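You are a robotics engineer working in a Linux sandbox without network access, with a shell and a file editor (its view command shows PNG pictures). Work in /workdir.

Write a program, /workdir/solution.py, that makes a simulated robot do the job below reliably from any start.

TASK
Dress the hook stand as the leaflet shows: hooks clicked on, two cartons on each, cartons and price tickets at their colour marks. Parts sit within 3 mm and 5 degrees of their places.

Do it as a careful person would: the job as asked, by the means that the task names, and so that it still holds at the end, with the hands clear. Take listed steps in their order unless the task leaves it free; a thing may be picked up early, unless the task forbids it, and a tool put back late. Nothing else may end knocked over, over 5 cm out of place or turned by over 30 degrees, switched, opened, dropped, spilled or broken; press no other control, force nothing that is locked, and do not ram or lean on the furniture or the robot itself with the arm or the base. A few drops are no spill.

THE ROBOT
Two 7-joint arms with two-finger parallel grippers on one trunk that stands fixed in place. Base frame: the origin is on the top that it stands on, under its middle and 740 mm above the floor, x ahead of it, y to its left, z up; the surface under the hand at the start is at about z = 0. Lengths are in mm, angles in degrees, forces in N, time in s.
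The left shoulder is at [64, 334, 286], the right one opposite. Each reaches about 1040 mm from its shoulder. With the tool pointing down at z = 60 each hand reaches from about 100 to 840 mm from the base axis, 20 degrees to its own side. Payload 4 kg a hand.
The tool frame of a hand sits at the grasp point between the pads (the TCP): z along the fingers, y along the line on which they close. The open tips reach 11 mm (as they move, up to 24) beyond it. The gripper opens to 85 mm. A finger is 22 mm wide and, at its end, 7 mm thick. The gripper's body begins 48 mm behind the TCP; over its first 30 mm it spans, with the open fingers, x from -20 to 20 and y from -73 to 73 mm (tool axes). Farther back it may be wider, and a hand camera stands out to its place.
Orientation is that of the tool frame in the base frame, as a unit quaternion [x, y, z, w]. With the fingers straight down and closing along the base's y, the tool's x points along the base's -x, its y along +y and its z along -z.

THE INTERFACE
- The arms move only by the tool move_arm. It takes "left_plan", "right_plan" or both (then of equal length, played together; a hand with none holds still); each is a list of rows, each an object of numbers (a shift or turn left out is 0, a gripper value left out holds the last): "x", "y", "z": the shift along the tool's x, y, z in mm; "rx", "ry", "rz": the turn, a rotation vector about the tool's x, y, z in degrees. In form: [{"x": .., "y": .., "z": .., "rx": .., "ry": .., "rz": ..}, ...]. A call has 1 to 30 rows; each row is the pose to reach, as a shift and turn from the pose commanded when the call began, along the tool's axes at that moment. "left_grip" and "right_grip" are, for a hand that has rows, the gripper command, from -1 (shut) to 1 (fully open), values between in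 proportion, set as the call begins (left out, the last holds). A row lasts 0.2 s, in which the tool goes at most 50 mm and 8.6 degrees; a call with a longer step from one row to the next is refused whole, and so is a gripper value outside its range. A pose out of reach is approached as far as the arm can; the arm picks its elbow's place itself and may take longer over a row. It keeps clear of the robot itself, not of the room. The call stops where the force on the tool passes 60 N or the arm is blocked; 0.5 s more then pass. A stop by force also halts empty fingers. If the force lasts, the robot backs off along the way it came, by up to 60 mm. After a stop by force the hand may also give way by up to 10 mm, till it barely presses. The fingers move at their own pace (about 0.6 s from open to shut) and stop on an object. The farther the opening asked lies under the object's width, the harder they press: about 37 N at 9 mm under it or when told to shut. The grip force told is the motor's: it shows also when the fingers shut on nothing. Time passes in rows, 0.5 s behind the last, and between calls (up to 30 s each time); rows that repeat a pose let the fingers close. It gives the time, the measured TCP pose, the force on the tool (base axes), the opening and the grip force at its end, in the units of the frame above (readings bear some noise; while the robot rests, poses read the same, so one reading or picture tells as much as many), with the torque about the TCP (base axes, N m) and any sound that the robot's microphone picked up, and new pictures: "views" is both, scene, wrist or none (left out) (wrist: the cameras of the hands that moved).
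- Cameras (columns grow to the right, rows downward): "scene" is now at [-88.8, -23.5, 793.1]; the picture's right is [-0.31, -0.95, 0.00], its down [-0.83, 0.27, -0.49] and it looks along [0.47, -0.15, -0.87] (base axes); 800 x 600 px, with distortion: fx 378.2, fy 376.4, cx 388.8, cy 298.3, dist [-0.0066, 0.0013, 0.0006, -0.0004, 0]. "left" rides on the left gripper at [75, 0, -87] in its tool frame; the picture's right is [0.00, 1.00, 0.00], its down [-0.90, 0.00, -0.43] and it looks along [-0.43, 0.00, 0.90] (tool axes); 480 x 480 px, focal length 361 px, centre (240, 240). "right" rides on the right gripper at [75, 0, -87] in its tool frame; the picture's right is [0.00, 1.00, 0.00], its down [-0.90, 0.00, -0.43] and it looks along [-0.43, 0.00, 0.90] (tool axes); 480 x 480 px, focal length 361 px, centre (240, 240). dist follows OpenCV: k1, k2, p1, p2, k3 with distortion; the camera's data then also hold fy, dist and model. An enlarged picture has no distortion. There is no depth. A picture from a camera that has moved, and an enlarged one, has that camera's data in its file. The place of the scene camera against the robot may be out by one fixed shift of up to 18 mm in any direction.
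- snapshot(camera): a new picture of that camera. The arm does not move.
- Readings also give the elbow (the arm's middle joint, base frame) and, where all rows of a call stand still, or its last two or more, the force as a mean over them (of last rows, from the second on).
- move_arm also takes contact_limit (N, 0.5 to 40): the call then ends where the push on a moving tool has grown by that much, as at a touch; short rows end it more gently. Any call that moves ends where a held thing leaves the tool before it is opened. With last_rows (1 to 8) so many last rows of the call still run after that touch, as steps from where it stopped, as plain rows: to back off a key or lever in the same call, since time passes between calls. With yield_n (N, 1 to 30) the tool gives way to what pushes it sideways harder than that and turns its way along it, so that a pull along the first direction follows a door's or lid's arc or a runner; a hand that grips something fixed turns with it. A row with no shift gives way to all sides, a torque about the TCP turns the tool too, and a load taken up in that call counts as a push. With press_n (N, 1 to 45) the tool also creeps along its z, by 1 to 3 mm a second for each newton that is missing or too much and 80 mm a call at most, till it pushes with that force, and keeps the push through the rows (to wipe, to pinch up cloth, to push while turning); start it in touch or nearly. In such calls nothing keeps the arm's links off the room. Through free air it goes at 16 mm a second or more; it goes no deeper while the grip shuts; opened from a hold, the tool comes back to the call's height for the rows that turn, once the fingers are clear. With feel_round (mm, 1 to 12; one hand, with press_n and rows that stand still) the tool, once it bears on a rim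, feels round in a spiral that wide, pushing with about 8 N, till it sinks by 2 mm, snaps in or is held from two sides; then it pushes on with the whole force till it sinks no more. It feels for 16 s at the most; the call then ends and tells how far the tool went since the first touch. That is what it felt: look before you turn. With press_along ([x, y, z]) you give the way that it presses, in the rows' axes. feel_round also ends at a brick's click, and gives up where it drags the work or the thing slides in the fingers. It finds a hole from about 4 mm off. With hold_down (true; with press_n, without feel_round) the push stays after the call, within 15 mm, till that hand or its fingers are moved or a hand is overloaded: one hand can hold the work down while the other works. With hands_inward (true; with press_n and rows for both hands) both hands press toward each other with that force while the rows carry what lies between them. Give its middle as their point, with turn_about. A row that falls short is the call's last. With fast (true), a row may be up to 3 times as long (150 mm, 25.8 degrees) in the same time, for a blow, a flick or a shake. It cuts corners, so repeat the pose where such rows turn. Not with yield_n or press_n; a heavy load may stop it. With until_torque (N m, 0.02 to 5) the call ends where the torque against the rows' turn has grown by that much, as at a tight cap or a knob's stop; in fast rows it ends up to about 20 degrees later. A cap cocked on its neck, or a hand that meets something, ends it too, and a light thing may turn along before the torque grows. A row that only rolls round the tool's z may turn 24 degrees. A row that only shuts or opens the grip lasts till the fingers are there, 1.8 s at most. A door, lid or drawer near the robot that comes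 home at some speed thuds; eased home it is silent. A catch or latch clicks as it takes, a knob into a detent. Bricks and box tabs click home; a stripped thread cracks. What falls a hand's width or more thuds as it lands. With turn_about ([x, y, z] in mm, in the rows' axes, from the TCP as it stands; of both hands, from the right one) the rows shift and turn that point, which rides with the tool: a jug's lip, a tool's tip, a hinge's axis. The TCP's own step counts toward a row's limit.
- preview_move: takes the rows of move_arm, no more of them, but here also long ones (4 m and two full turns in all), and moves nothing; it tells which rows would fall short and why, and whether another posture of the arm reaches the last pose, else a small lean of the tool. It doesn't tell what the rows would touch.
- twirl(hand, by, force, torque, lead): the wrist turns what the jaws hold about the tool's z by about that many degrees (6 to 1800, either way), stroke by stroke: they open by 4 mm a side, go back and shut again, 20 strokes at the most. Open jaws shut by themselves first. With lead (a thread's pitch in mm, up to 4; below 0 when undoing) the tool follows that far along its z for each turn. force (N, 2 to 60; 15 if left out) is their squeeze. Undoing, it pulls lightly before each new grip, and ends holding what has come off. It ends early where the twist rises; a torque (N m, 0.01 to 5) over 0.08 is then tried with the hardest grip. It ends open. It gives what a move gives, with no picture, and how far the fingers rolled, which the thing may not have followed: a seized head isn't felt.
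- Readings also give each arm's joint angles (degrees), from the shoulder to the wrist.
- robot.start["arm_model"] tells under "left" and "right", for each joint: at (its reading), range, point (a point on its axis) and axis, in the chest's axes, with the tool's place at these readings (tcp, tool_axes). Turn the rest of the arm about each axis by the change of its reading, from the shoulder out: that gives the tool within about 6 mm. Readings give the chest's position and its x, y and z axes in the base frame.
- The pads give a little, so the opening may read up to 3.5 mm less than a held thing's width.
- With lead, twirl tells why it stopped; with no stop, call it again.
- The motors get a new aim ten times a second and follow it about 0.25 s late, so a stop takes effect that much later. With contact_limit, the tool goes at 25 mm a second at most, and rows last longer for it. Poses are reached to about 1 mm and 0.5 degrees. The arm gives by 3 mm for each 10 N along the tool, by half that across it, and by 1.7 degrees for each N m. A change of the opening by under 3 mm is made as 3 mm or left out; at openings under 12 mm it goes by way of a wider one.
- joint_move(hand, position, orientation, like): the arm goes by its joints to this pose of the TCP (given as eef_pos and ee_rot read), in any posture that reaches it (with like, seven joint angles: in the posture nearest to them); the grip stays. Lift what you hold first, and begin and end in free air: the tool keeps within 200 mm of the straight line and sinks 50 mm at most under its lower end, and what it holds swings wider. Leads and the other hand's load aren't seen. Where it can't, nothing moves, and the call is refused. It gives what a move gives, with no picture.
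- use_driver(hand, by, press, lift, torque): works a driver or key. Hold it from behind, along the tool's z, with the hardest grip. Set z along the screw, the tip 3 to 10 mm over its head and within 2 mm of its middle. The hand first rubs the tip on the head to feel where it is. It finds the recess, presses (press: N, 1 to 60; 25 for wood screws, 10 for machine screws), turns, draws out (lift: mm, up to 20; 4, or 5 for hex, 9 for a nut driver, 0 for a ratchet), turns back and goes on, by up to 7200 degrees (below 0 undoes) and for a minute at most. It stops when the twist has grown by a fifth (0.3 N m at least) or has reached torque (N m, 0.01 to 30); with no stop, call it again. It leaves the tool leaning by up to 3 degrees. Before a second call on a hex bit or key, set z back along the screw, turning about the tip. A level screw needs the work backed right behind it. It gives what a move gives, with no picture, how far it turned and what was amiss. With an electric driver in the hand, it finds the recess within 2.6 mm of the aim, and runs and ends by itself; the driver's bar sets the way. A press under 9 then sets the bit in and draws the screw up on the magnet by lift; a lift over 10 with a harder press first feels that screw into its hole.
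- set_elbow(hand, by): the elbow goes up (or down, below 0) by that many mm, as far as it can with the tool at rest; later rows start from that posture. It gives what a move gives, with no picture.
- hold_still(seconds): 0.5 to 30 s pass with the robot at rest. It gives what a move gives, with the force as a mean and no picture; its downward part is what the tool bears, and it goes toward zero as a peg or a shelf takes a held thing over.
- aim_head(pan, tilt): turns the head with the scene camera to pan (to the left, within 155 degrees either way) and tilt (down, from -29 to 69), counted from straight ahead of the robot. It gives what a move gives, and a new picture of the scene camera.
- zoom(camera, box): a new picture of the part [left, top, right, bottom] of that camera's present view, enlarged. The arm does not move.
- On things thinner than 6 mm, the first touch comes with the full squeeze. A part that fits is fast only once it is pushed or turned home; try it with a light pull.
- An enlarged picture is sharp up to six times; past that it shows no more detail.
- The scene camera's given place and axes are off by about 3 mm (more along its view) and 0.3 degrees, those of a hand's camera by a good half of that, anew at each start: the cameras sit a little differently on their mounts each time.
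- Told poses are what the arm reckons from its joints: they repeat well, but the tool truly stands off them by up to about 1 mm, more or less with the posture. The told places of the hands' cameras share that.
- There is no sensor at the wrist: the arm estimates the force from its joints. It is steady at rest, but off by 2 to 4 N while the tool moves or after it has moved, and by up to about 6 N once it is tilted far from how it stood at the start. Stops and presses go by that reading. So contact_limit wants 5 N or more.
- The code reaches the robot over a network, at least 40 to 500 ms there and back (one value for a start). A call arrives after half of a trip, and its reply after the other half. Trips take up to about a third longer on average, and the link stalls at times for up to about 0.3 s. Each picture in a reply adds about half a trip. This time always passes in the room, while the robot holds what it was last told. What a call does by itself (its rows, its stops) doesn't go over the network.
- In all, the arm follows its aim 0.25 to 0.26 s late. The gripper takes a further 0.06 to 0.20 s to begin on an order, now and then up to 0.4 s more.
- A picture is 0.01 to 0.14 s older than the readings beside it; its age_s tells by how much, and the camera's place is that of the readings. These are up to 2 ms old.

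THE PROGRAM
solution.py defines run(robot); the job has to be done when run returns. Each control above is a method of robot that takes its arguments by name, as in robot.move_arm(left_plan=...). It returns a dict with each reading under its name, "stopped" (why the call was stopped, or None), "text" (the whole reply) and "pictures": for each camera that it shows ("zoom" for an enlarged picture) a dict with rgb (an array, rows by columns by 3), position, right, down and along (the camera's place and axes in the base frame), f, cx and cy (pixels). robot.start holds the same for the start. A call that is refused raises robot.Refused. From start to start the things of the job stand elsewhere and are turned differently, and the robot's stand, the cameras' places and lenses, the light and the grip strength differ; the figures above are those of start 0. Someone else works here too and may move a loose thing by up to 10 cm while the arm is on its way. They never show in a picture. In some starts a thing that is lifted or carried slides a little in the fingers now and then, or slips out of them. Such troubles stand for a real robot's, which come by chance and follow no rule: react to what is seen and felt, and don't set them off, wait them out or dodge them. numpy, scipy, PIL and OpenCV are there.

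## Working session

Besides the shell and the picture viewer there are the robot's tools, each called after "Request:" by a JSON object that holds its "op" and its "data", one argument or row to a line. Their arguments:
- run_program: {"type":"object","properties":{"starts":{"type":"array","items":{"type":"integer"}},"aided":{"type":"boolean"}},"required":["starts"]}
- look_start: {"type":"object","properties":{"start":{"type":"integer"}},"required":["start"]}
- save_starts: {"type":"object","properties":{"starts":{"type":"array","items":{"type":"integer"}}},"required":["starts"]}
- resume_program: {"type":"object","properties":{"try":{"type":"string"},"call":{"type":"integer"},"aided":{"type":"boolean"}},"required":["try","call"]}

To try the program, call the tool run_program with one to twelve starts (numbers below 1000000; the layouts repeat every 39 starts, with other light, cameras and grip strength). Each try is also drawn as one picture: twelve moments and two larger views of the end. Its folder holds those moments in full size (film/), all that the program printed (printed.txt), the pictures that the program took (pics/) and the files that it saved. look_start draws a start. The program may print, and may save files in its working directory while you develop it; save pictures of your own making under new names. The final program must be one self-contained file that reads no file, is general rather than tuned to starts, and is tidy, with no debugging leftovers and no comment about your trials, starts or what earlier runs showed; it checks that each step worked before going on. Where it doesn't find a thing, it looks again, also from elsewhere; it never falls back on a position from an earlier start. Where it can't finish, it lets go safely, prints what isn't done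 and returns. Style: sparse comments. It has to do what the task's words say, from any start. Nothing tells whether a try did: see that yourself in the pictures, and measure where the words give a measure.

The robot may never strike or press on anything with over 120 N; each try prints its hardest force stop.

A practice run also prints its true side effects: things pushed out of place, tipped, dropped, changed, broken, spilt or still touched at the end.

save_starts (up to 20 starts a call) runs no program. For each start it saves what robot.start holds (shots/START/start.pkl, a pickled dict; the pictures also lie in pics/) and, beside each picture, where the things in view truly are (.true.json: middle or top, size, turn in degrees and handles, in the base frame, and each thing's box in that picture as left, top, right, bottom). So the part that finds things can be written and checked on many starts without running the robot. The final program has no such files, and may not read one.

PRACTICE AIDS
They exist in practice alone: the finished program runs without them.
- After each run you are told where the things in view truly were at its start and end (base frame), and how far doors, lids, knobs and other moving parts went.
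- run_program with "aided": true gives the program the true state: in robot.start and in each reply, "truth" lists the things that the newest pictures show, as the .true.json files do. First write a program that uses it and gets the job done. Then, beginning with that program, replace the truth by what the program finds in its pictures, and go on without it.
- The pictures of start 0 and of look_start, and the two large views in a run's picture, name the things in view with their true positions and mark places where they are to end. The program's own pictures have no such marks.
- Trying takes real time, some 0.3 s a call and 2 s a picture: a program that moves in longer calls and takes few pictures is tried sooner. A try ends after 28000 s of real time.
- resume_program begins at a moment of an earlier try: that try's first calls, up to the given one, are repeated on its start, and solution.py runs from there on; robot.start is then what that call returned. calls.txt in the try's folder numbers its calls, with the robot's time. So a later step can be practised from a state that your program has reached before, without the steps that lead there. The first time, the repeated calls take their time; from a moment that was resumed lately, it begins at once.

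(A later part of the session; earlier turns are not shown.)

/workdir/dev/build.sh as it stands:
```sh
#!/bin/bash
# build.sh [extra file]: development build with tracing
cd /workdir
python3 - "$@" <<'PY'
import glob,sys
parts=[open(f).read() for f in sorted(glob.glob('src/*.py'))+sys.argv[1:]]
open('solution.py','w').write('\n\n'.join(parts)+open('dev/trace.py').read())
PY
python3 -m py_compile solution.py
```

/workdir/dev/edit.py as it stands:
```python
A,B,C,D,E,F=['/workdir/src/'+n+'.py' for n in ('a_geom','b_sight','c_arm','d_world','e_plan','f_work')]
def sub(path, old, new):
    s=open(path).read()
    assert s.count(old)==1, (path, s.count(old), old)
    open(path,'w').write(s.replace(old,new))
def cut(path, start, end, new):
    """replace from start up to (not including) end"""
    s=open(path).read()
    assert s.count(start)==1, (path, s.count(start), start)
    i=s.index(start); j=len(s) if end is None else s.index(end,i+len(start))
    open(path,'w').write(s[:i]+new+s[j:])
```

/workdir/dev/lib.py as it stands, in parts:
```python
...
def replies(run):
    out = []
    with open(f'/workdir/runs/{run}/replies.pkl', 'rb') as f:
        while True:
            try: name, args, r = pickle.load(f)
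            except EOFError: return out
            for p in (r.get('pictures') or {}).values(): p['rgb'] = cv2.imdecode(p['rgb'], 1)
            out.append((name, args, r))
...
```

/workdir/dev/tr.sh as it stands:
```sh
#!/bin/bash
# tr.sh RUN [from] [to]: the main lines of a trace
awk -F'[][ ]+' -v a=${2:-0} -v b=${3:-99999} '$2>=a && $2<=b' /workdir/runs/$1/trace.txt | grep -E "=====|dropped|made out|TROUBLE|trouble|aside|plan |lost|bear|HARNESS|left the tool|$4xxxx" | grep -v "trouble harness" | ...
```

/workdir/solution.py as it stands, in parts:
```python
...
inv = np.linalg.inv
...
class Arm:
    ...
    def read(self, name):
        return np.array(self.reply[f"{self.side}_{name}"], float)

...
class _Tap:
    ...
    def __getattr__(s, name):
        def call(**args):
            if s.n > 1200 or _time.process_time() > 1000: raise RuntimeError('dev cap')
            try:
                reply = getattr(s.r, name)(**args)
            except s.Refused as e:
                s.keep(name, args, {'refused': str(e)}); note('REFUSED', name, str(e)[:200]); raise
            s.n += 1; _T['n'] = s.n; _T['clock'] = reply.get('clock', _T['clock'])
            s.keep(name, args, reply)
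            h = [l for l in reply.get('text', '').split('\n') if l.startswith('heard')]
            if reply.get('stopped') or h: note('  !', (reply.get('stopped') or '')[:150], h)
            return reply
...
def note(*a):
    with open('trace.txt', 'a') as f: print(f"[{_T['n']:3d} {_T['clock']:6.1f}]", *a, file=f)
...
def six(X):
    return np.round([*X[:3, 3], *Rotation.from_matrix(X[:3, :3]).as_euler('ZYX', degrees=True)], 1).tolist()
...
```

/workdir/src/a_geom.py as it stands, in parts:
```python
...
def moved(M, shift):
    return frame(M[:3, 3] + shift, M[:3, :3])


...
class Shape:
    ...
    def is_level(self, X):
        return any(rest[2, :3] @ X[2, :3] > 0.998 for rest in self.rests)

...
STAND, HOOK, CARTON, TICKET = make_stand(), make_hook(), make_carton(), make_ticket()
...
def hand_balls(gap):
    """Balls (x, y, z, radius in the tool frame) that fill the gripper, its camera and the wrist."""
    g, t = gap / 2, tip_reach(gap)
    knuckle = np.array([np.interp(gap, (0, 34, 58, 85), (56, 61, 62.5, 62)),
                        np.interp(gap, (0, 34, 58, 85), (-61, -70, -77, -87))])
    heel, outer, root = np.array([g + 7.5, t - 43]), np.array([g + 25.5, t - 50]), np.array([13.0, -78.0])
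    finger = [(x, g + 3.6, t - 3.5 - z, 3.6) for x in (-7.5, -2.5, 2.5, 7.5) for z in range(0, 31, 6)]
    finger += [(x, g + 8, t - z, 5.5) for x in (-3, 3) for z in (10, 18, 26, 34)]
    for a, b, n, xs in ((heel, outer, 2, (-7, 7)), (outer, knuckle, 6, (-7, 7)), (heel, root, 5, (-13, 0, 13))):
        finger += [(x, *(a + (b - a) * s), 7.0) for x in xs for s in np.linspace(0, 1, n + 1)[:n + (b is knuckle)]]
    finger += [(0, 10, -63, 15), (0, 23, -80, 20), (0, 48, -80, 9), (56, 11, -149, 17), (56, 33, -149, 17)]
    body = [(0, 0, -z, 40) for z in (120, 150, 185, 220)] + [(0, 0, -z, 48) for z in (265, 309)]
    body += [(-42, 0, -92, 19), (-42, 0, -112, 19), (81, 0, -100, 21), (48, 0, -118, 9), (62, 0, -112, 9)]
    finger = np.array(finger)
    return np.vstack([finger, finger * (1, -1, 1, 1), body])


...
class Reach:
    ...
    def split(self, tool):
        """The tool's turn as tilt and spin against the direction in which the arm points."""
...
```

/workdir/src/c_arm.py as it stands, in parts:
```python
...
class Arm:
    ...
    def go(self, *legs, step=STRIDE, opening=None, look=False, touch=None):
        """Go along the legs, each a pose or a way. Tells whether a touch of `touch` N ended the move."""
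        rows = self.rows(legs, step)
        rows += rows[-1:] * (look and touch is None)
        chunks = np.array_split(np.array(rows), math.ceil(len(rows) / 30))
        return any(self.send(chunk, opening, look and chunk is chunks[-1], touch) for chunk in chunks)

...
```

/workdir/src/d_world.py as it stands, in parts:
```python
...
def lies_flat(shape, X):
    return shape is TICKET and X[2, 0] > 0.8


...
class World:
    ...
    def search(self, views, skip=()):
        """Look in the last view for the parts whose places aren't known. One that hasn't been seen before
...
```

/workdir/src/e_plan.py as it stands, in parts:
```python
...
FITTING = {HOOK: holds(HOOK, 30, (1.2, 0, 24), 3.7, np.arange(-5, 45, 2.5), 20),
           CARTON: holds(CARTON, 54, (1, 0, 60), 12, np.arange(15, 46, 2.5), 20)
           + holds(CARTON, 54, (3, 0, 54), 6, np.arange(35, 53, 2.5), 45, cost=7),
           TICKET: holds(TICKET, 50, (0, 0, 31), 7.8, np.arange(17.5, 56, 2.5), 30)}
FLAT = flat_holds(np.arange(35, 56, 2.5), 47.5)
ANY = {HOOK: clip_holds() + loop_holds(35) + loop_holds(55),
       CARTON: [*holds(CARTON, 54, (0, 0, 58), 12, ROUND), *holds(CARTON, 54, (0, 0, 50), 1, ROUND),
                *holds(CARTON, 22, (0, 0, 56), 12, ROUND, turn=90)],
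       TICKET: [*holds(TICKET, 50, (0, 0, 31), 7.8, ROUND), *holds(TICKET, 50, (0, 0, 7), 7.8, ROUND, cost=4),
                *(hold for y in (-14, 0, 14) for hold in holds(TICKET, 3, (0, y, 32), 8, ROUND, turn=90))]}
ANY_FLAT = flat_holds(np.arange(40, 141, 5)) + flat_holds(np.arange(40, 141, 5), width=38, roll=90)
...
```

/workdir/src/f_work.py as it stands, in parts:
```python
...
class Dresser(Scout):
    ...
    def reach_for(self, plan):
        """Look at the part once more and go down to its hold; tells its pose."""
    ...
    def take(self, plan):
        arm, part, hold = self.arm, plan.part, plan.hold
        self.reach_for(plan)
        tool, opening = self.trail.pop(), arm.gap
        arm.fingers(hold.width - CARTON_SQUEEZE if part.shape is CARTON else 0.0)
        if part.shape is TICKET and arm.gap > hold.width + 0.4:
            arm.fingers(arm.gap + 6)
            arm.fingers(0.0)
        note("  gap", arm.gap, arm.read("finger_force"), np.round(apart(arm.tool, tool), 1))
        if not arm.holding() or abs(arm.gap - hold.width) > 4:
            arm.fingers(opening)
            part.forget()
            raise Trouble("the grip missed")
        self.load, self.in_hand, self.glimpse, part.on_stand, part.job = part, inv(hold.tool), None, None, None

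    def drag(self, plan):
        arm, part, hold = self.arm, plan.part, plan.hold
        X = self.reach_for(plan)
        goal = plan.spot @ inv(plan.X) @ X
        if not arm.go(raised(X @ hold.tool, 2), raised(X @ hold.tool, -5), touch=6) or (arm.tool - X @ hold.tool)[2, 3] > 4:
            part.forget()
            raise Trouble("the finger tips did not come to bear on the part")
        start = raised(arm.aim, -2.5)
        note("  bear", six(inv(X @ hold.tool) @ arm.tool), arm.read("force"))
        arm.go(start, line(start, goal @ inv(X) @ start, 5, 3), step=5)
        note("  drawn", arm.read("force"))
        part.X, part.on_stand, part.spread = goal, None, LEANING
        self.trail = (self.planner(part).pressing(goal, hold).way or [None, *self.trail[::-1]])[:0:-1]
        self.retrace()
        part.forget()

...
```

View /tmp/m.png

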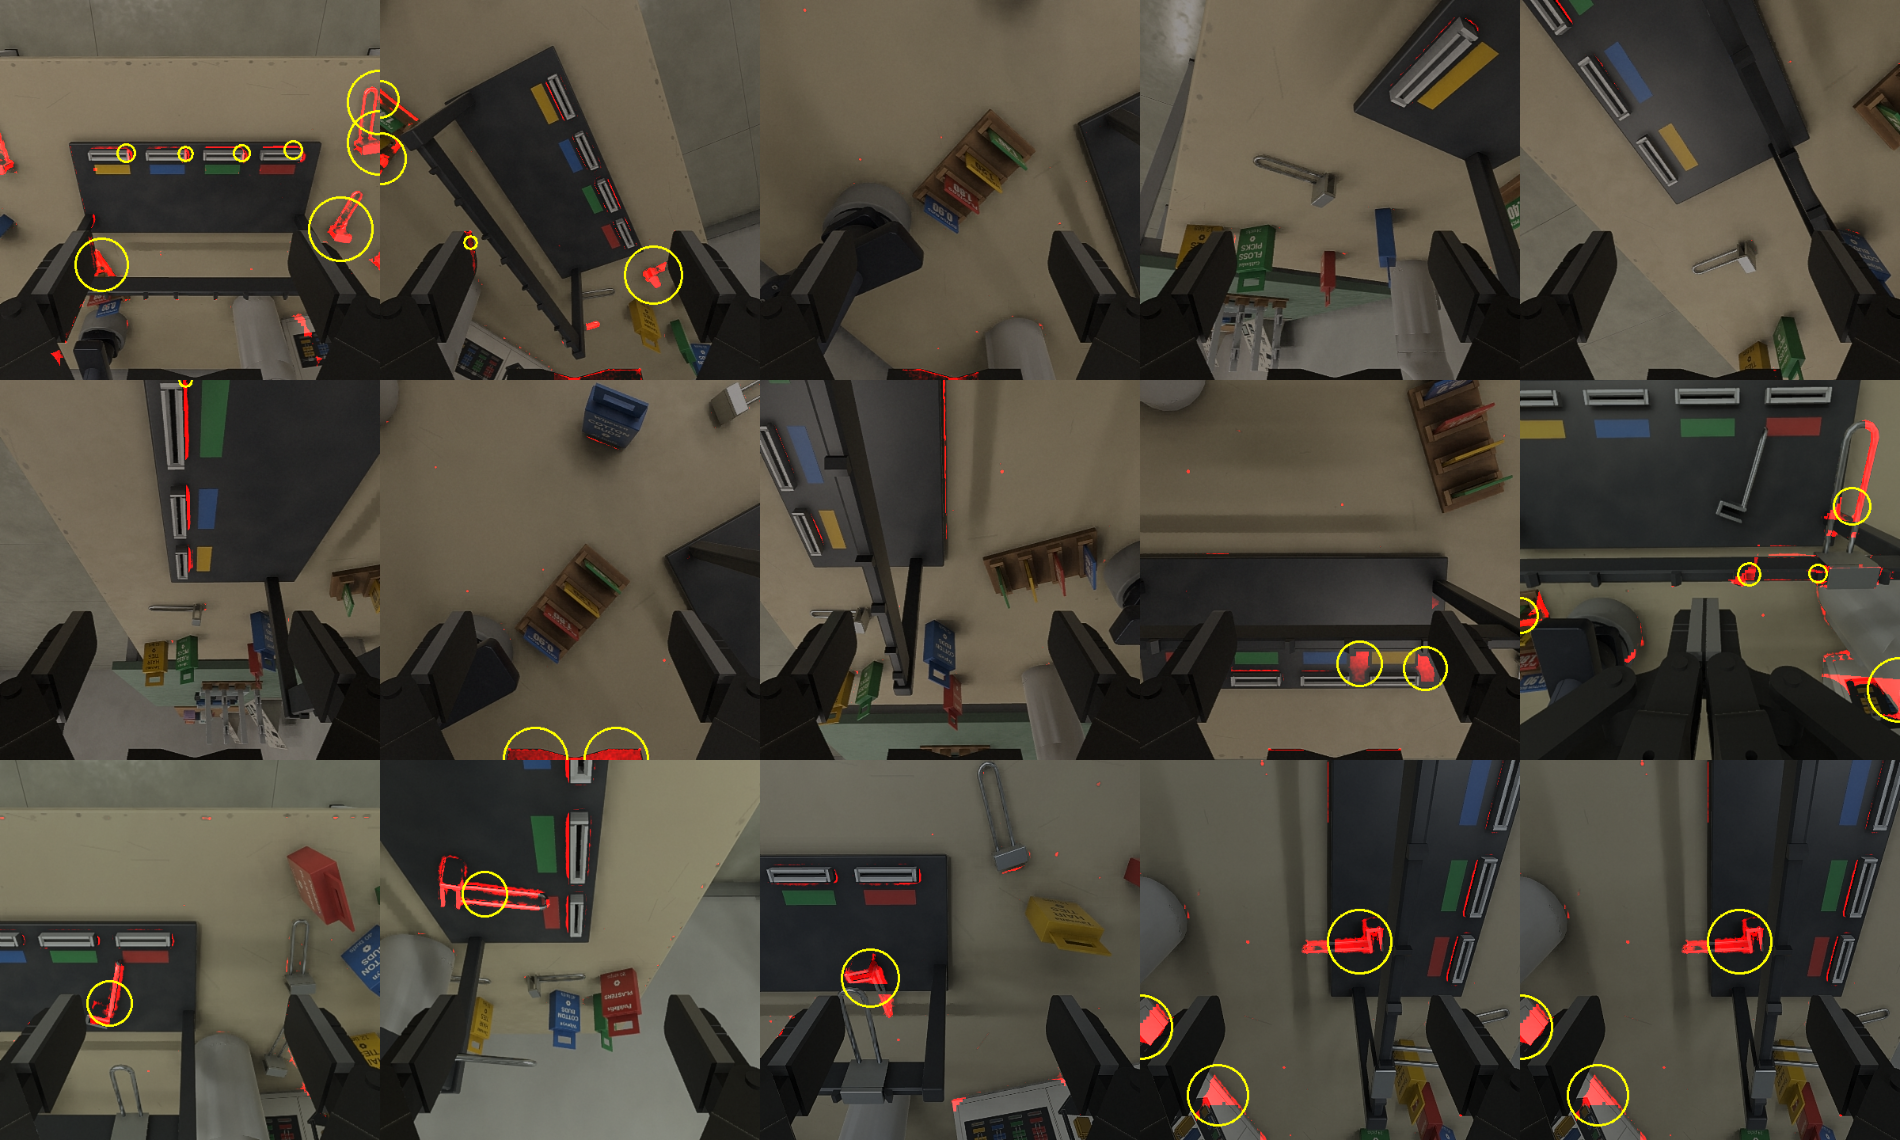

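```bash
cd /workdir; cat > /tmp/cnt.py <<'EOF'
import sys; sys.path.insert(0,'/workdir/dev')
from lib import *
print([len(FITTING[s]) for s in (HOOK,CARTON,TICKET)],[len(ANY[s]) for s in (HOOK,CARTON,TICKET)],len(FLAT),len(ANY_FLAT))
EOF
python3 /tmp/cnt.py; python3 - <<'EOF'
import sys; sys.path.insert(0,'dev')
from edit import *
sub(A,'''    finger += [(0, 10, -63, 15), (0, 23, -80, 20), (0, 48, -80, 9), (56, 11, -149, 17), (56, 33, -149, 17)]
''','''    finger += [(0, 10, -63, 15), (11, 4, -59, 10), (11, 13, -59, 10), (0, 23, -80, 20), (0, 48, -80, 9)]
    finger += [(56, 11, -149, 17), (56, 33, -149, 17)]
''')
sub(F,'''        self.reach_for(plan)
        tool, opening = self.trail.pop(), arm.gap
''','''        X = self.reach_for(plan)
        tool, opening = self.trail.pop(), arm.gap
        if lies_flat(part.shape, X) and not part.shape.is_level(X):
            arm.go(moved(tool, -2.5 * X[:3, 0]), touch=6)
''')
EOF
python3 /tmp/cnt.py; OMP_NUM_THREADS=1 python3 /tmp/sheen.py "[('033_start35',[10,12,35,56])]"; python3 -c "
import cv2; im=cv2.imread('/tmp/m.png'); cv2.imwrite('/tmp/m.png',im[250:380])"
```

```text
[40, 42, 32] [638, 426, 900] 18 84
[40, 42, 32] [631, 426, 900] 18 84
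```

View /tmp/m.png

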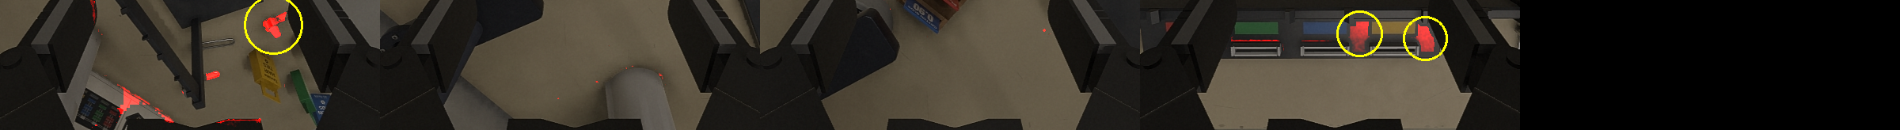

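```bash
cd /workdir; cat dev/buildr.sh; cat dev/resume*.py 2>/dev/null | head -60; grep -n "" runs/033_start16/calls.txt | sed -n '470,500p' | cut -c1-110
```

```text
#!/bin/bash
# buildr.sh RUN N [extra.py]: development build that goes on from call N of RUN
cd /workdir; dev/build.sh $3; sed -e "s/__RUN__/$1/; s/__N__/$2/" dev/resume.py >> solution.py; python3 -m py_compile solution.py
# ---- test harness: the first calls are answered from a record, the rest by the resumed robot
import pickle as _pk
_RUN, _N = "__RUN__", __N__
class _Resumed:
    def __init__(s, robot):
        s.r, s.Refused, s.i, s.log = robot, robot.Refused, 0, []
        with open(f'/workdir/runs/{_RUN}/replies.pkl', 'rb') as f:
            while sum('refused' not in r for _, _, r in s.log) <= _N:
                name, args, r = _pk.load(f)
                for p in (r.get('pictures') or {}).values(): p['rgb'] = cv2.imdecode(p['rgb'], 1)
                s.log.append((name, args, r))
        s.start = s.log[0][2]
    def __getattr__(s, name):
        def call(**args):
            s.i += 1
            if s.i >= len(s.log): return getattr(s.r, name)(**args)
            n, a, r = s.log[s.i]
            assert n == name, (s.i, n, name)
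            if 'refused' in r: raise s.Refused(r['refused'])
            return r
        return call
_run1 = run
def run(robot):
    _run1(_Resumed(robot))
470:470 1089.7 s preview_move
471:471 1092.2 s move_arm
472:472 1096.9 s move_arm
473:473 1098.5 s move_arm
474:474 1100.0 s move_arm
475:475 1102.0 s move_arm
476:476 1104.2 s hold_still
477:477 1105.3 s move_arm
478:478 1105.8 s preview_move
479:479 1108.0 s move_arm
480:480 1108.4 s preview_move
481:481 1111.0 s move_arm
482:482 1115.8 s joint_move
483:483 1120.5 s joint_move
484:484 1120.9 s preview_move
485:485 1123.1 s move_arm
486:486 1123.9 s preview_move
487:487 1126.4 s move_arm
488:488 1127.2 s preview_move
489:489 1129.6 s move_arm
490:490 1135.3 s preview_move
491:491 1139.5 s move_arm
492:492 1143.7 s joint_move
493:493 1144.3 s preview_move
494:494 1146.3 s move_arm
495:495 1147.6 s preview_move
496:496 1152.4 s move_arm
497:497 1153.9 s preview_move
498:498 1156.2 s move_arm
499:499 1161.0 s preview_move
500:500 1163.3 s move_arm
```

```bash
cd /workdir; grep -h -A1 "  bear" runs/0[23]*/trace.txt | grep -v "^--" | cut -c1-90 | paste - - | awk '{$1=$1};1' | cut -c1-150 | tail -14; python3 - <<'EOF'
import sys,pickle; sys.path.insert(0,'/workdir/dev')
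from lib import *
L=replies('033_start16')
for n in range(541,549):
    name,args,r=L[n]
    print(n,name,r.get('right_eef_pos'),r.get('right_force'),r.get('right_finger_gap'),len(args.get('right_plan',[])), [np.round(list(x.values()),1).tolist()[:3] for x in args.get('right_plan',[])[:4]] if n in (544,545) else '')
print(L[544][2]['stopped'])
EOF
```

```text
[318 546.8] bear [2.2, -0.2, 1.3, 0.0, 0.3, -0.2] [ 0.4 -0.7 0.3] [319 549.8] drawn [-0.2 -1.1 -0.8]
[356 611.0] bear [-0.2, 0.2, 0.2, 0.2, 0.3, -0.0] [ 0.4 -2.7 1.6] [357 614.2] drawn [ 0.1 -0.6 -0.9]
[521 1087.6] bear [1.2, -0.6, -0.1, 0.1, 0.1, -0.2] [ 0.3 -2.9 1. ] [522 1091.2] drawn [-1. -0.9 0.2]
[252 454.1] bear [-1.4, 0.9, -0.3, 0.0, 0.4, 0.2] [ 1.8 -2.5 -2. ] [253 456.3] drawn [ 0.9 -3.7 3.9]
[606 1062.9] bear [-1.5, 0.8, 0.2, -0.1, -0.4, 0.3] [-3.5 1.1 0.9] [607 1066.3] drawn [-2.3 0.8 1.2]
[629 1105.5] bear [-0.8, 1.5, 0.5, 0.3, -0.4, -0.1] [-2.5 0.8 2.5] [630 1107.5] drawn [-3.2 -1.7 5.5]
[115 249.7] bear [0.6, -1.3, -1.2, -0.1, -0.2, 0.1] [-3.2 -0.7 -1.6] [116 252.4] drawn [1. 2.4 3.1]
[ 94 194.8] bear [-1.2, 0.8, 0.9, 0.1, -0.1, 0.1] [-1.5 1. 2.6] [ 95 198.1] drawn [-3. -0.8 0.5]
[120 250.3] bear [-0.6, -0.1, 0.2, -0.1, -0.2, 0.1] [-2.9 1.4 1.7] [121 252.5] drawn [-0.8 -2.7 9.4]
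[544 1283.3] bear [-0.7, -0.5, -2.0, -0.3, 0.1, -0.0] [-2.3 -0.1 1.7] [545 1286.2] drawn [-2.4 -0.6 0.7]
[558 1328.9] bear [-2.4, -0.0, -2.8, 0.2, 0.1, -0.0] [-2.4 -0.8 2. ] [559 1330.8] drawn [-5.7 -1.8 6.4]
[583 1398.3] bear [-0.2, -0.2, -2.4, 0.1, -0.2, -0.1] [-2.1 -1.3 2.5] [584 1400.9] drawn [-1.8 0.5 0.3]
[597 1445.8] bear [-0.7, 1.6, -2.5, 0.0, -0.4, 0.2] [-2.8 -1. 2.4] [598 1448.4] drawn [-1.9 -1.6 0.3]
[610 1487.2] bear [-1.0, -0.7, -1.6, -0.1, 0.2, 0.0] [-1.8 -0.2 2.2] [611 1489.4] drawn [-6.3 -0.8 6.6]
541 hold_still [111.8, 133.0, 142.0] [-2.1, -0.4, 0.6] 60.0 0 
542 preview_move None None None 3 
543 move_arm [96.2, 127.6, 140.3] [-0.7, -0.2, 0.1] 6.7 3 
544 move_arm [95.8, 126.9, 34.4] [-2.3, -0.1, 1.7] 6.7 5 [[6.2, 0.2, 34.8], [12.5, 0.4, 69.6], [18.7, 0.6, 104.3], [18.7, 0.6, 104.3]]
545 move_arm [126.4, 151.6, 31.9] [-2.4, -0.6, 0.7] 6.7 10 [[0.4, 0.0, 2.5], [0.4, 0.0, 2.5], [4.2, -3.1, 1.8], [7.9, -6.2, 1.2]]
546 move_arm [125.8, 150.7, 141.1] [-1.0, -0.8, 0.8] 6.7 8 
547 preview_move None None None 18 
548 move_arm [190.7, 71.1, 328.2] [-2.4, 0.6, -0.1] 84.7 18 
stopped in row 5 (right hand): the force on the tool changed by as much as was asked; the commanded pose now lies on the row's line, as far along as the tool got
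```

```bash
cd /workdir; python3 - <<'EOF'
s=open('runs/033_start16/solution.py').read()
old='''        self.reach_for(plan)
        tool, opening = self.trail.pop(), arm.gap
'''
assert s.count(old)==1
s=s.replace(old,'''        X = self.reach_for(plan)
        tool, opening = self.trail.pop(), arm.gap
        if lies_flat(part.shape, X) and not part.shape.is_level(X):
            note("  feel", arm.go(moved(tool, -2.5 * X[:3, 0]), touch=6), six(inv(tool) @ arm.tool), arm.read("force"))
''').replace("s.n > 1200","s.n > 600")
s+=open('dev/resume.py').read().replace('__RUN__','033_start16').replace('__N__','501')
open('solution.py','w').write(s)
EOF
python3 -m py_compile solution.py
```

```text
(no output)
```

Request:
{"op": "resume_program", "data": {
  "try": "033_start16",
  "call": 501,
  "aided": true
}}

```text
start 16: the program ran to its end; ended at 1464 s after 100 calls; force stops 0; side effects: none; picture: runs/034_start16/film.png
truly, at the start (base frame, mm): plaster carton middle [384.0, -493.0, 49.0], turned -166.0 degrees; plaster carton middle [116.0, 232.0, 49.0], turned -80.0 degrees; plaster ticket middle [118.0, 83.0, 27.0], turned 110.0 degrees; floss carton middle [294.0, 225.0, 49.0], turned 55.0 degrees; floss carton middle [342.0, -629.0, 49.0], turned 31.0 degrees; floss ticket middle [186.0, 108.0, 27.0], turned 110.0 degrees; bud carton middle [410.0, -558.0, 49.0], turned -91.0 degrees; bud carton middle [255.0, 120.0, 49.0], turned 87.0 degrees; bud ticket middle [85.0, 71.0, 27.0], turned 110.0 degrees; hair tie carton middle [386.0, 264.0, 49.0], turned -41.0 degrees; hair tie carton middle [245.0, -532.0, 49.0], turned -19.0 degrees; hair tie ticket middle [152.0, 96.0, 27.0], turned 110.0 degrees; loop hook middle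 [369.0, -435.0, 11.0], turned 90.0 degrees; loop hook middle [258.0, -461.0, 11.0], turned 91.0 degrees; loop hook middle [86.0, -482.0, 11.0], turned 126.0 degrees; loop hook middle [347.0, 99.0, 11.0], turned 125.0 degrees
truly, at the end (base frame, mm): plaster carton middle [233.0, -329.0, 116.0], turned -90.0 degrees; plaster carton middle [260.0, -329.0, 119.0], turned -90.0 degrees; plaster ticket middle [324.0, -328.0, 31.0], turned 90.0 degrees; floss carton middle [232.0, -243.0, 116.0], turned -90.0 degrees; floss carton middle [260.0, -243.0, 119.0], turned 90.0 degrees; floss ticket middle [323.0, -243.0, 31.0], turned 91.0 degrees; bud carton middle [259.0, -157.0, 119.0], turned 90.0 degrees; bud carton middle [233.0, -157.0, 117.0], turned 90.0 degrees; bud ticket middle [106.0, 129.0, 6.0], turned 174.0 degrees; hair tie carton middle [261.0, -71.0, 119.0], turned 90.0 degrees; hair tie carton middle [233.0, -71.0, 117.0], turned 90.0 degrees; loop hook middle [244.0, -243.0, 165.0], turned 90.0 degrees; loop hook middle [244.0, -157.0, 165.0], turned 90.0 degrees; loop hook middle [244.0, -71.0, 165.0], turned 91.0 degrees; loop hook middle [244.0, -329.0, 165.0], turned 90.0 degrees; ticket holder middle [135.0, 81.0, 8.0], turned 113.0 degrees
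~~~~~~~^^^^^^^^^^^^^^^^^^^^^^^^^^^^^^^^^^^^^^^^^^^^^^^^^^^^^^^^
  File "solution.py", line 2527, in _call
    if load is None or gk in a or not self.holding() or self.tool[2, 3] < 70 and len(a[key]) < 4: return _call0(self, control, **a)
                                                                                                         ~~~~~~^^^^^^^^^^^^^^^^^^^^
  File "solution.py", line 771, in call
    self.take_in(getattr(self.robot, control)(**arguments))
                 ~~~~~~~~~~~~~~~~~~~~~~~~~~~~^^^^^^^^^^^^^
  File "solution.py", line 2607, in call
    if s.n > 600 or _time.process_time() > 1000: raise RuntimeError('dev cap')
                                                 ^^^^^^^^^^^^^^^^^^^^^^^^^^^^^
RuntimeError: dev cap

During handling of the above exception, another exception occurred:

Traceback (most recent call last):
  File "solution.py", line 2627, in run
    _run(_Tap(robot))
    ~~~~^^^^^^^^^^^^^
  File "solution.py", line 2505, in run
    dresser.stand_clear()
    ~~~~~~~~~~~~~~~~~~~^^
  File "solution.py", line 1956, in stand_clear
    self.retrace()
    ~~~~~~~~~~~~^^
  File "solution.py", line 2084, in retrace
    self.arm.go(self.trail[-1], step=15)
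    ~~~~~~~~~~~^^^^^^^^^^^^^^^^^^^^^^^^^
  File "solution.py", line 837, in go
    return any(self.send(chunk, opening, look and chunk is chunks[-1], touch) for chunk in chunks)
  File "solution.py", line 837, in <genexpr>
    return any(self.send(chunk, opening, look and chunk is chunks[-1], touch) for chunk in chunks)
               ~~~~~~~~~^^^^^^^^^^^^^^^^^^^^^^^^^^^^^^^^^^^^^^^^^^^^^^^^^^^^^
  File "solution.py", line 821, in send
    self.call("move_arm", views="wrist" if look else "none", **order)
    ~~~~~~~~~^^^^^^^^^^^^^^^^^^^^^^^^^^^^^^^^^^^^^^^^^^^^^^^^^^^^^^^^
  File "solution.py", line 2527, in _call
    if load is None or gk in a or not self.holding() or self.tool[2, 3] < 70 and len(a[key]) < 4: return _call0(self, control, **a)
                                                                                                         ~~~~~~^^^^^^^^^^^^^^^^^^^^
  File "solution.py", line 771, in call
    self.take_in(getattr(self.robot, control)(**arguments))
                 ~~~~~~~~~~~~~~~~~~~~~~~~~~~~^^^^^^^^^^^^^
  File "solution.py", line 2607, in call
    if s.n > 600 or _time.process_time() > 1000: raise RuntimeError('dev cap')
                                                 ^^^^^^^^^^^^^^^^^^^^^^^^^^^^^
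RuntimeError: dev cap

calls 601 clock 1463.4 cpu 144
```

```bash
cd /workdir; dev/tr.sh 034_start16 498 600 "feel|gap|" | grep -v =====
```

```text
[498 1156.2]   made out 176 blue [106.3, 117.4, 9.8, 110.9, -76.3, 156.5]
[498 1156.2] plan shift blue [106.3, 117.4, 9.8, 110.9, -76.3, 156.5] -19.7 [120.0, 0.0, -90.0] (60, 2) [359.0, 100.0, 1.5, 0.0, -90.0, 0.0]
[503 1202.2]   feel True [0.9, -0.7, -0.3, -0.1, -0.3, -0.2] [-1.9 -1.3  0.6]
[504 1204.0]   gap 0.0 21.7 [1.8 0.3]
[505 1206.1] TROUBLE the grip missed
[518 1236.0]   made out 176 yellow [151.6, 87.1, 7.3, -156.9, -1.2, -0.1]
[518 1236.0] plan fit yellow [151.6, 87.1, 7.3, -156.9, -1.2, -0.1] 24.0 [0.0, 30.0, 180.0] (72, 2) None
[523 1249.5]   gap 49.9 26.8 [0.5 0.2]
[548 1300.1]   made out 176 blue [101.5, 108.7, 10.2, 119.3, -76.6, 143.7]
[548 1300.1] plan drag blue [101.5, 108.7, 10.2, 119.3, -76.6, 143.7] -55.3 [106.5, -9.5, -80.6] (6.0, 2) [86.5, 108.7, 10.2, 119.3, -76.6, 143.7]
[552 1322.2]   bear [-0.3, 0.1, -1.2, 0.4, -0.0, -0.4] [-2.4 -1.   1.3]
[563 1346.6]   made out 176 blue [100.9, 109.3, 9.1, 112.2, -77.2, 151.7]
[563 1346.6] plan drag blue [100.9, 109.3, 9.1, 112.2, -77.2, 151.7] -54.5 [145.9, -22.5, -99.5] (6.0, 2) [115.9, 109.3, 9.1, 112.2, -77.2, 151.7]
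[566 1365.7]   bear [-1.9, -0.3, -1.6, 0.5, 0.0, 0.0] [-2.2 -1.3  2.9]
[577 1390.4]   made out 176 blue [102.5, 109.5, 10.6, 117.1, -76.6, 146.8]
[577 1390.4] plan shift blue [102.5, 109.5, 10.6, 117.1, -76.6, 146.8] -21.7 [120.0, 0.0, -90.0] (60, 2) [359.0, 100.0, 1.5, 0.0, -90.0, 0.0]
[579 1396.3] TROUBLE there is no room for the hand
[580 1398.5] plan drag blue [101.6, 109.8, 9.1, 120.1, -77.7, 143.8] -54.0 [-37.9, 22.3, 98.5] (6.0, 2) [116.6, 109.8, 9.1, 120.1, -77.7, 143.8]
[588 1427.5]   bear [0.2, 1.5, -1.6, 0.2, 0.0, 0.1] [-2.7 -2.3  3.1]
[599 1450.7]   made out 176 blue [103.7, 109.9, 9.9, 118.4, -76.8, 145.8]
[599 1450.7] plan drag blue [103.7, 109.9, 9.9, 118.4, -76.8, 145.8] -55.0 [106.2, -8.2, -80.3] (6.0, 2) [103.7, 134.9, 9.9, 118.4, -76.8, 145.8]
```

```bash
cd /workdir; python3 - <<'EOF'
import glob,re,numpy as np,collections
from scipy.spatial.transform import Rotation as R
tot=collections.Counter()
for f in sorted(glob.glob('runs/0[23]*/trace.txt')):
    run=f.split('/')[1]
    if run[:3] in('021','024','026','027','028','029','034'): continue
    L=open(f).read().split('\n'); seen=set()
    for i,l in enumerate(L):
        m=re.search(r'dropped \[(.*)\]',l)
        if not m: continue
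        job=[x for x in L[:i] if '=====' in x][-1]
        if 'ticket' not in job: continue
        col=job.split()[-2]
        harness=any('HARNESS drop' in x for x in L[max(0,i-8):i])
        nxt=[(j,x) for j,x in enumerate(L[i:]) if re.search(r'plan \w+ '+col,x)]
        if not nxt: print(run,col,'H' if harness else 'N','no plan'); tot['none']+=1; continue
        v=eval(re.search(r'(\[[-\d., ]+\])',nxt[0][1][13:])[1]); M=R.from_euler('ZYX',v[3:],degrees=True).as_matrix()
        kind='upright' if abs(M[2,2])>0.9 else 'flat' if abs(M[2,0])>0.995 else 'lean'
        tot[kind,'H' if harness else 'N']+=1
        if kind=='lean':
            ev=[re.sub(r'\[.*?\]','',x).split() for x in L[i:] if re.search(r'plan \w+ '+col+'|TROUBLE|examine '+col+' ticket',x)]
            print(run,col,'H' if harness else 'N',v[:3],round(np.degrees(np.arccos(abs(M[2,0])))),[' '.join(e[1:4] if e[0]=='TROUBLE' else e[:2]) for e in ev][:6])
print(tot)
EOF
```

```text
020_start4 blue H no plan
030_start23 green H [355.6, -550.5, 24.6] 90 ['plan shift', 'plan fit', 'examine green', "the part can't", 'examine green', 'plan unhang']
030_start24 red H [429.9, -380.9, 28.3] 20 ['plan shift', 'there is no', 'plan fit', 'examine red', 'examine red']
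033_start16 blue N [106.3, 117.4, 9.8] 14 ['plan shift', 'the grip missed', 'plan shift', 'there is no', 'plan drag', 'plan drag']
033_start26 yellow N no plan
033_start7 green H [191.4, 40.6, 18.8] 6 ['plan shift', 'plan fit', 'examine green', 'the held thing', 'examine green']
Counter({('upright', 'H'): 9, ('flat', 'H'): 6, ('flat', 'N'): 4, ('lean', 'H'): 3, 'none': 2, ('upright', 'N'): 2, ('lean', 'N'): 1})
```

```bash
cd /workdir; for r in $(grep -l "  bear" runs/0[23]*/trace.txt | grep -vE "03[34]_start16"); do echo $r; grep -E "plan drag|bear|made out" $r | grep -B1 -A1 "  bear" | grep -v "^--" | sed -E 's/-?[0-9.]+ \[[^]]*\] \([0-9., ]*\)/->/' | cut -c1-150 | grep -v bear; done | head -40
```

```text
runs/020_start3/trace.txt
[ 66  161.4] plan drag metal [90.8, -485.4, 0.2, -6.5, 4.8, 0.2] -> [105.6, -430.4, 0.2, -6.5, 4.8, 0.2]
[ 76  204.4]   made out 284 metal [91.0, -481.7, 0.3, -7.9, 4.7, -0.2]
[ 76  204.4] plan drag metal [91.0, -481.7, 0.3, -7.9, 4.7, -0.2] -> [125.5, -414.2, 0.3, -32.9, 4.7, -0.2]
[ 84  236.2]   made out 284 metal [113.8, -472.1, 0.5, 8.2, 4.5, 1.0]
[ 84  236.2] plan drag metal [113.8, -472.1, 0.5, 8.2, 4.5, 1.0] -> [113.8, -447.1, 0.5, 8.2, 4.5, 1.0]
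[100  299.3]   made out 284 metal [117.8, -449.3, 0.9, 7.1, 5.7, 0.2]
[469 1334.0] plan drag green [343.7, -224.2, 12.6, -97.6, -88.2, 106.7] -> [371.4, -205.4, 12.6, -122.6, -88.2, 106.7]
[482 1389.6]   made out 176 green [363.6, -208.9, 13.1, 175.0, -88.3, -179.5]
runs/025_start3/trace.txt
[ 87  149.1] plan drag metal [91.9, -485.5, 0.8, -6.6, 4.9, -0.0] -> [106.8, -430.5, 0.8, -6.6, 4.9, -0.0]
[111  190.1]   made out 284 metal [90.9, -484.0, 0.3, -7.2, 4.9, -0.4]
[111  190.1] plan drag metal [90.9, -484.0, 0.3, -7.2, 4.9, -0.4] -> [125.3, -416.5, 0.3, -32.2, 4.9, -0.4]
[133  232.3]   made out 284 metal [113.6, -473.3, 0.1, 7.7, 3.8, 0.5]
[133  232.3] plan drag metal [113.6, -473.3, 0.1, 7.7, 3.8, 0.5] -> [113.5, -448.3, 0.1, 7.7, 3.8, 0.5]
[156  276.9]   made out 284 metal [113.0, -468.1, 1.2, 5.0, 5.6, -0.6]
[156  276.9] plan drag metal [113.0, -468.1, 1.2, 5.0, 5.6, -0.6] -> [112.9, -443.1, 1.2, 5.0, 5.6, -0.6]
[178  324.2]   made out 284 metal [116.0, -453.2, 0.9, 2.9, 5.8, -0.1]
runs/027_start4/trace.txt
[137  229.4] plan drag metal [186.1, -101.7, 26.6, -174.8, 4.6, -87.4] -> [231.2, -126.6, 26.6, -174.8, 4.6, -87.4]
[171  285.3]   made out 284 metal [204.5, -109.7, 27.2, 174.6, 3.6, -90.9]
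[171  285.3] plan drag metal [204.5, -109.7, 27.2, 174.6, 3.6, -90.9] -> [234.5, -134.6, 27.2, 174.6, 3.6, -90.9]
[202  335.8]   made out 284 metal [204.0, -105.1, 26.6, 162.3, 2.0, -90.6]
[202  335.8] plan drag metal [204.0, -105.1, 26.6, 162.3, 2.0, -90.6] -> [234.1, -130.0, 26.6, 162.3, 2.0, -90.6]
[230  390.1]   made out 284 metal [205.9, -109.4, 27.7, 158.3, 4.4, -89.7]
[230  390.1] plan drag metal [205.9, -109.4, 27.7, 158.3, 4.4, -89.7] -> [236.0, -134.3, 27.7, 158.3, 4.4, -89.7]
[260  442.6]   made out 284 metal [212.9, -115.7, 27.0, 146.1, 2.9, -92.7]
[277  474.6] plan drag metal [193.7, -106.4, 27.1, -177.3, 4.0, -88.0] -> [238.7, -106.3, 27.1, -177.3, 4.0, -88.0]
[306  520.4]   made out 284 metal [192.6, -106.4, 27.3, 178.4, 3.8, -91.3]
[306  520.4] plan drag metal [192.6, -106.4, 27.3, 178.4, 3.8, -91.3] -> [237.6, -106.3, 27.3, 178.4, 3.8, -91.3]
[344  582.3]   made out 284 metal [191.2, -107.7, 27.0, 176.7, 4.3, -91.4]
[344  582.3] plan drag metal [191.2, -107.7, 27.0, 176.7, 4.3, -91.4] -> [236.3, -132.6, 27.0, 176.7, 4.3, -91.4]
[394  671.5]   made out 284 metal [190.9, -109.6, 27.5, 167.4, 5.0, -91.1]
[516 1072.6] plan drag metal [181.8, -90.0, 27.5, 174.9, 5.9, -91.4] -> [240.8, -117.1, 27.5, 174.9, 5.9, -91.4]
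[531 1108.0]   made out 284 metal [187.8, -99.5, 26.1, 173.3, 2.9, -87.6]
runs/030_start23/trace.txt
[247  435.2] plan drag red [379.0, -373.9, 23.4, -104.8, -89.1, 84.7] -> [393.9, -348.8, 23.4, -104.8, -89.1, 84.7]
[265  475.9]   made out 372 red [392.7, -350.8, 22.6, -88.3, -89.2, 67.8]
runs/030_start3/trace.txt
[603 1050.5] plan drag metal [91.1, -485.0, 0.1, -6.7, 4.6, -0.1] -> [106.0, -429.9, 0.1, -6.7, 4.6, -0.1]
```

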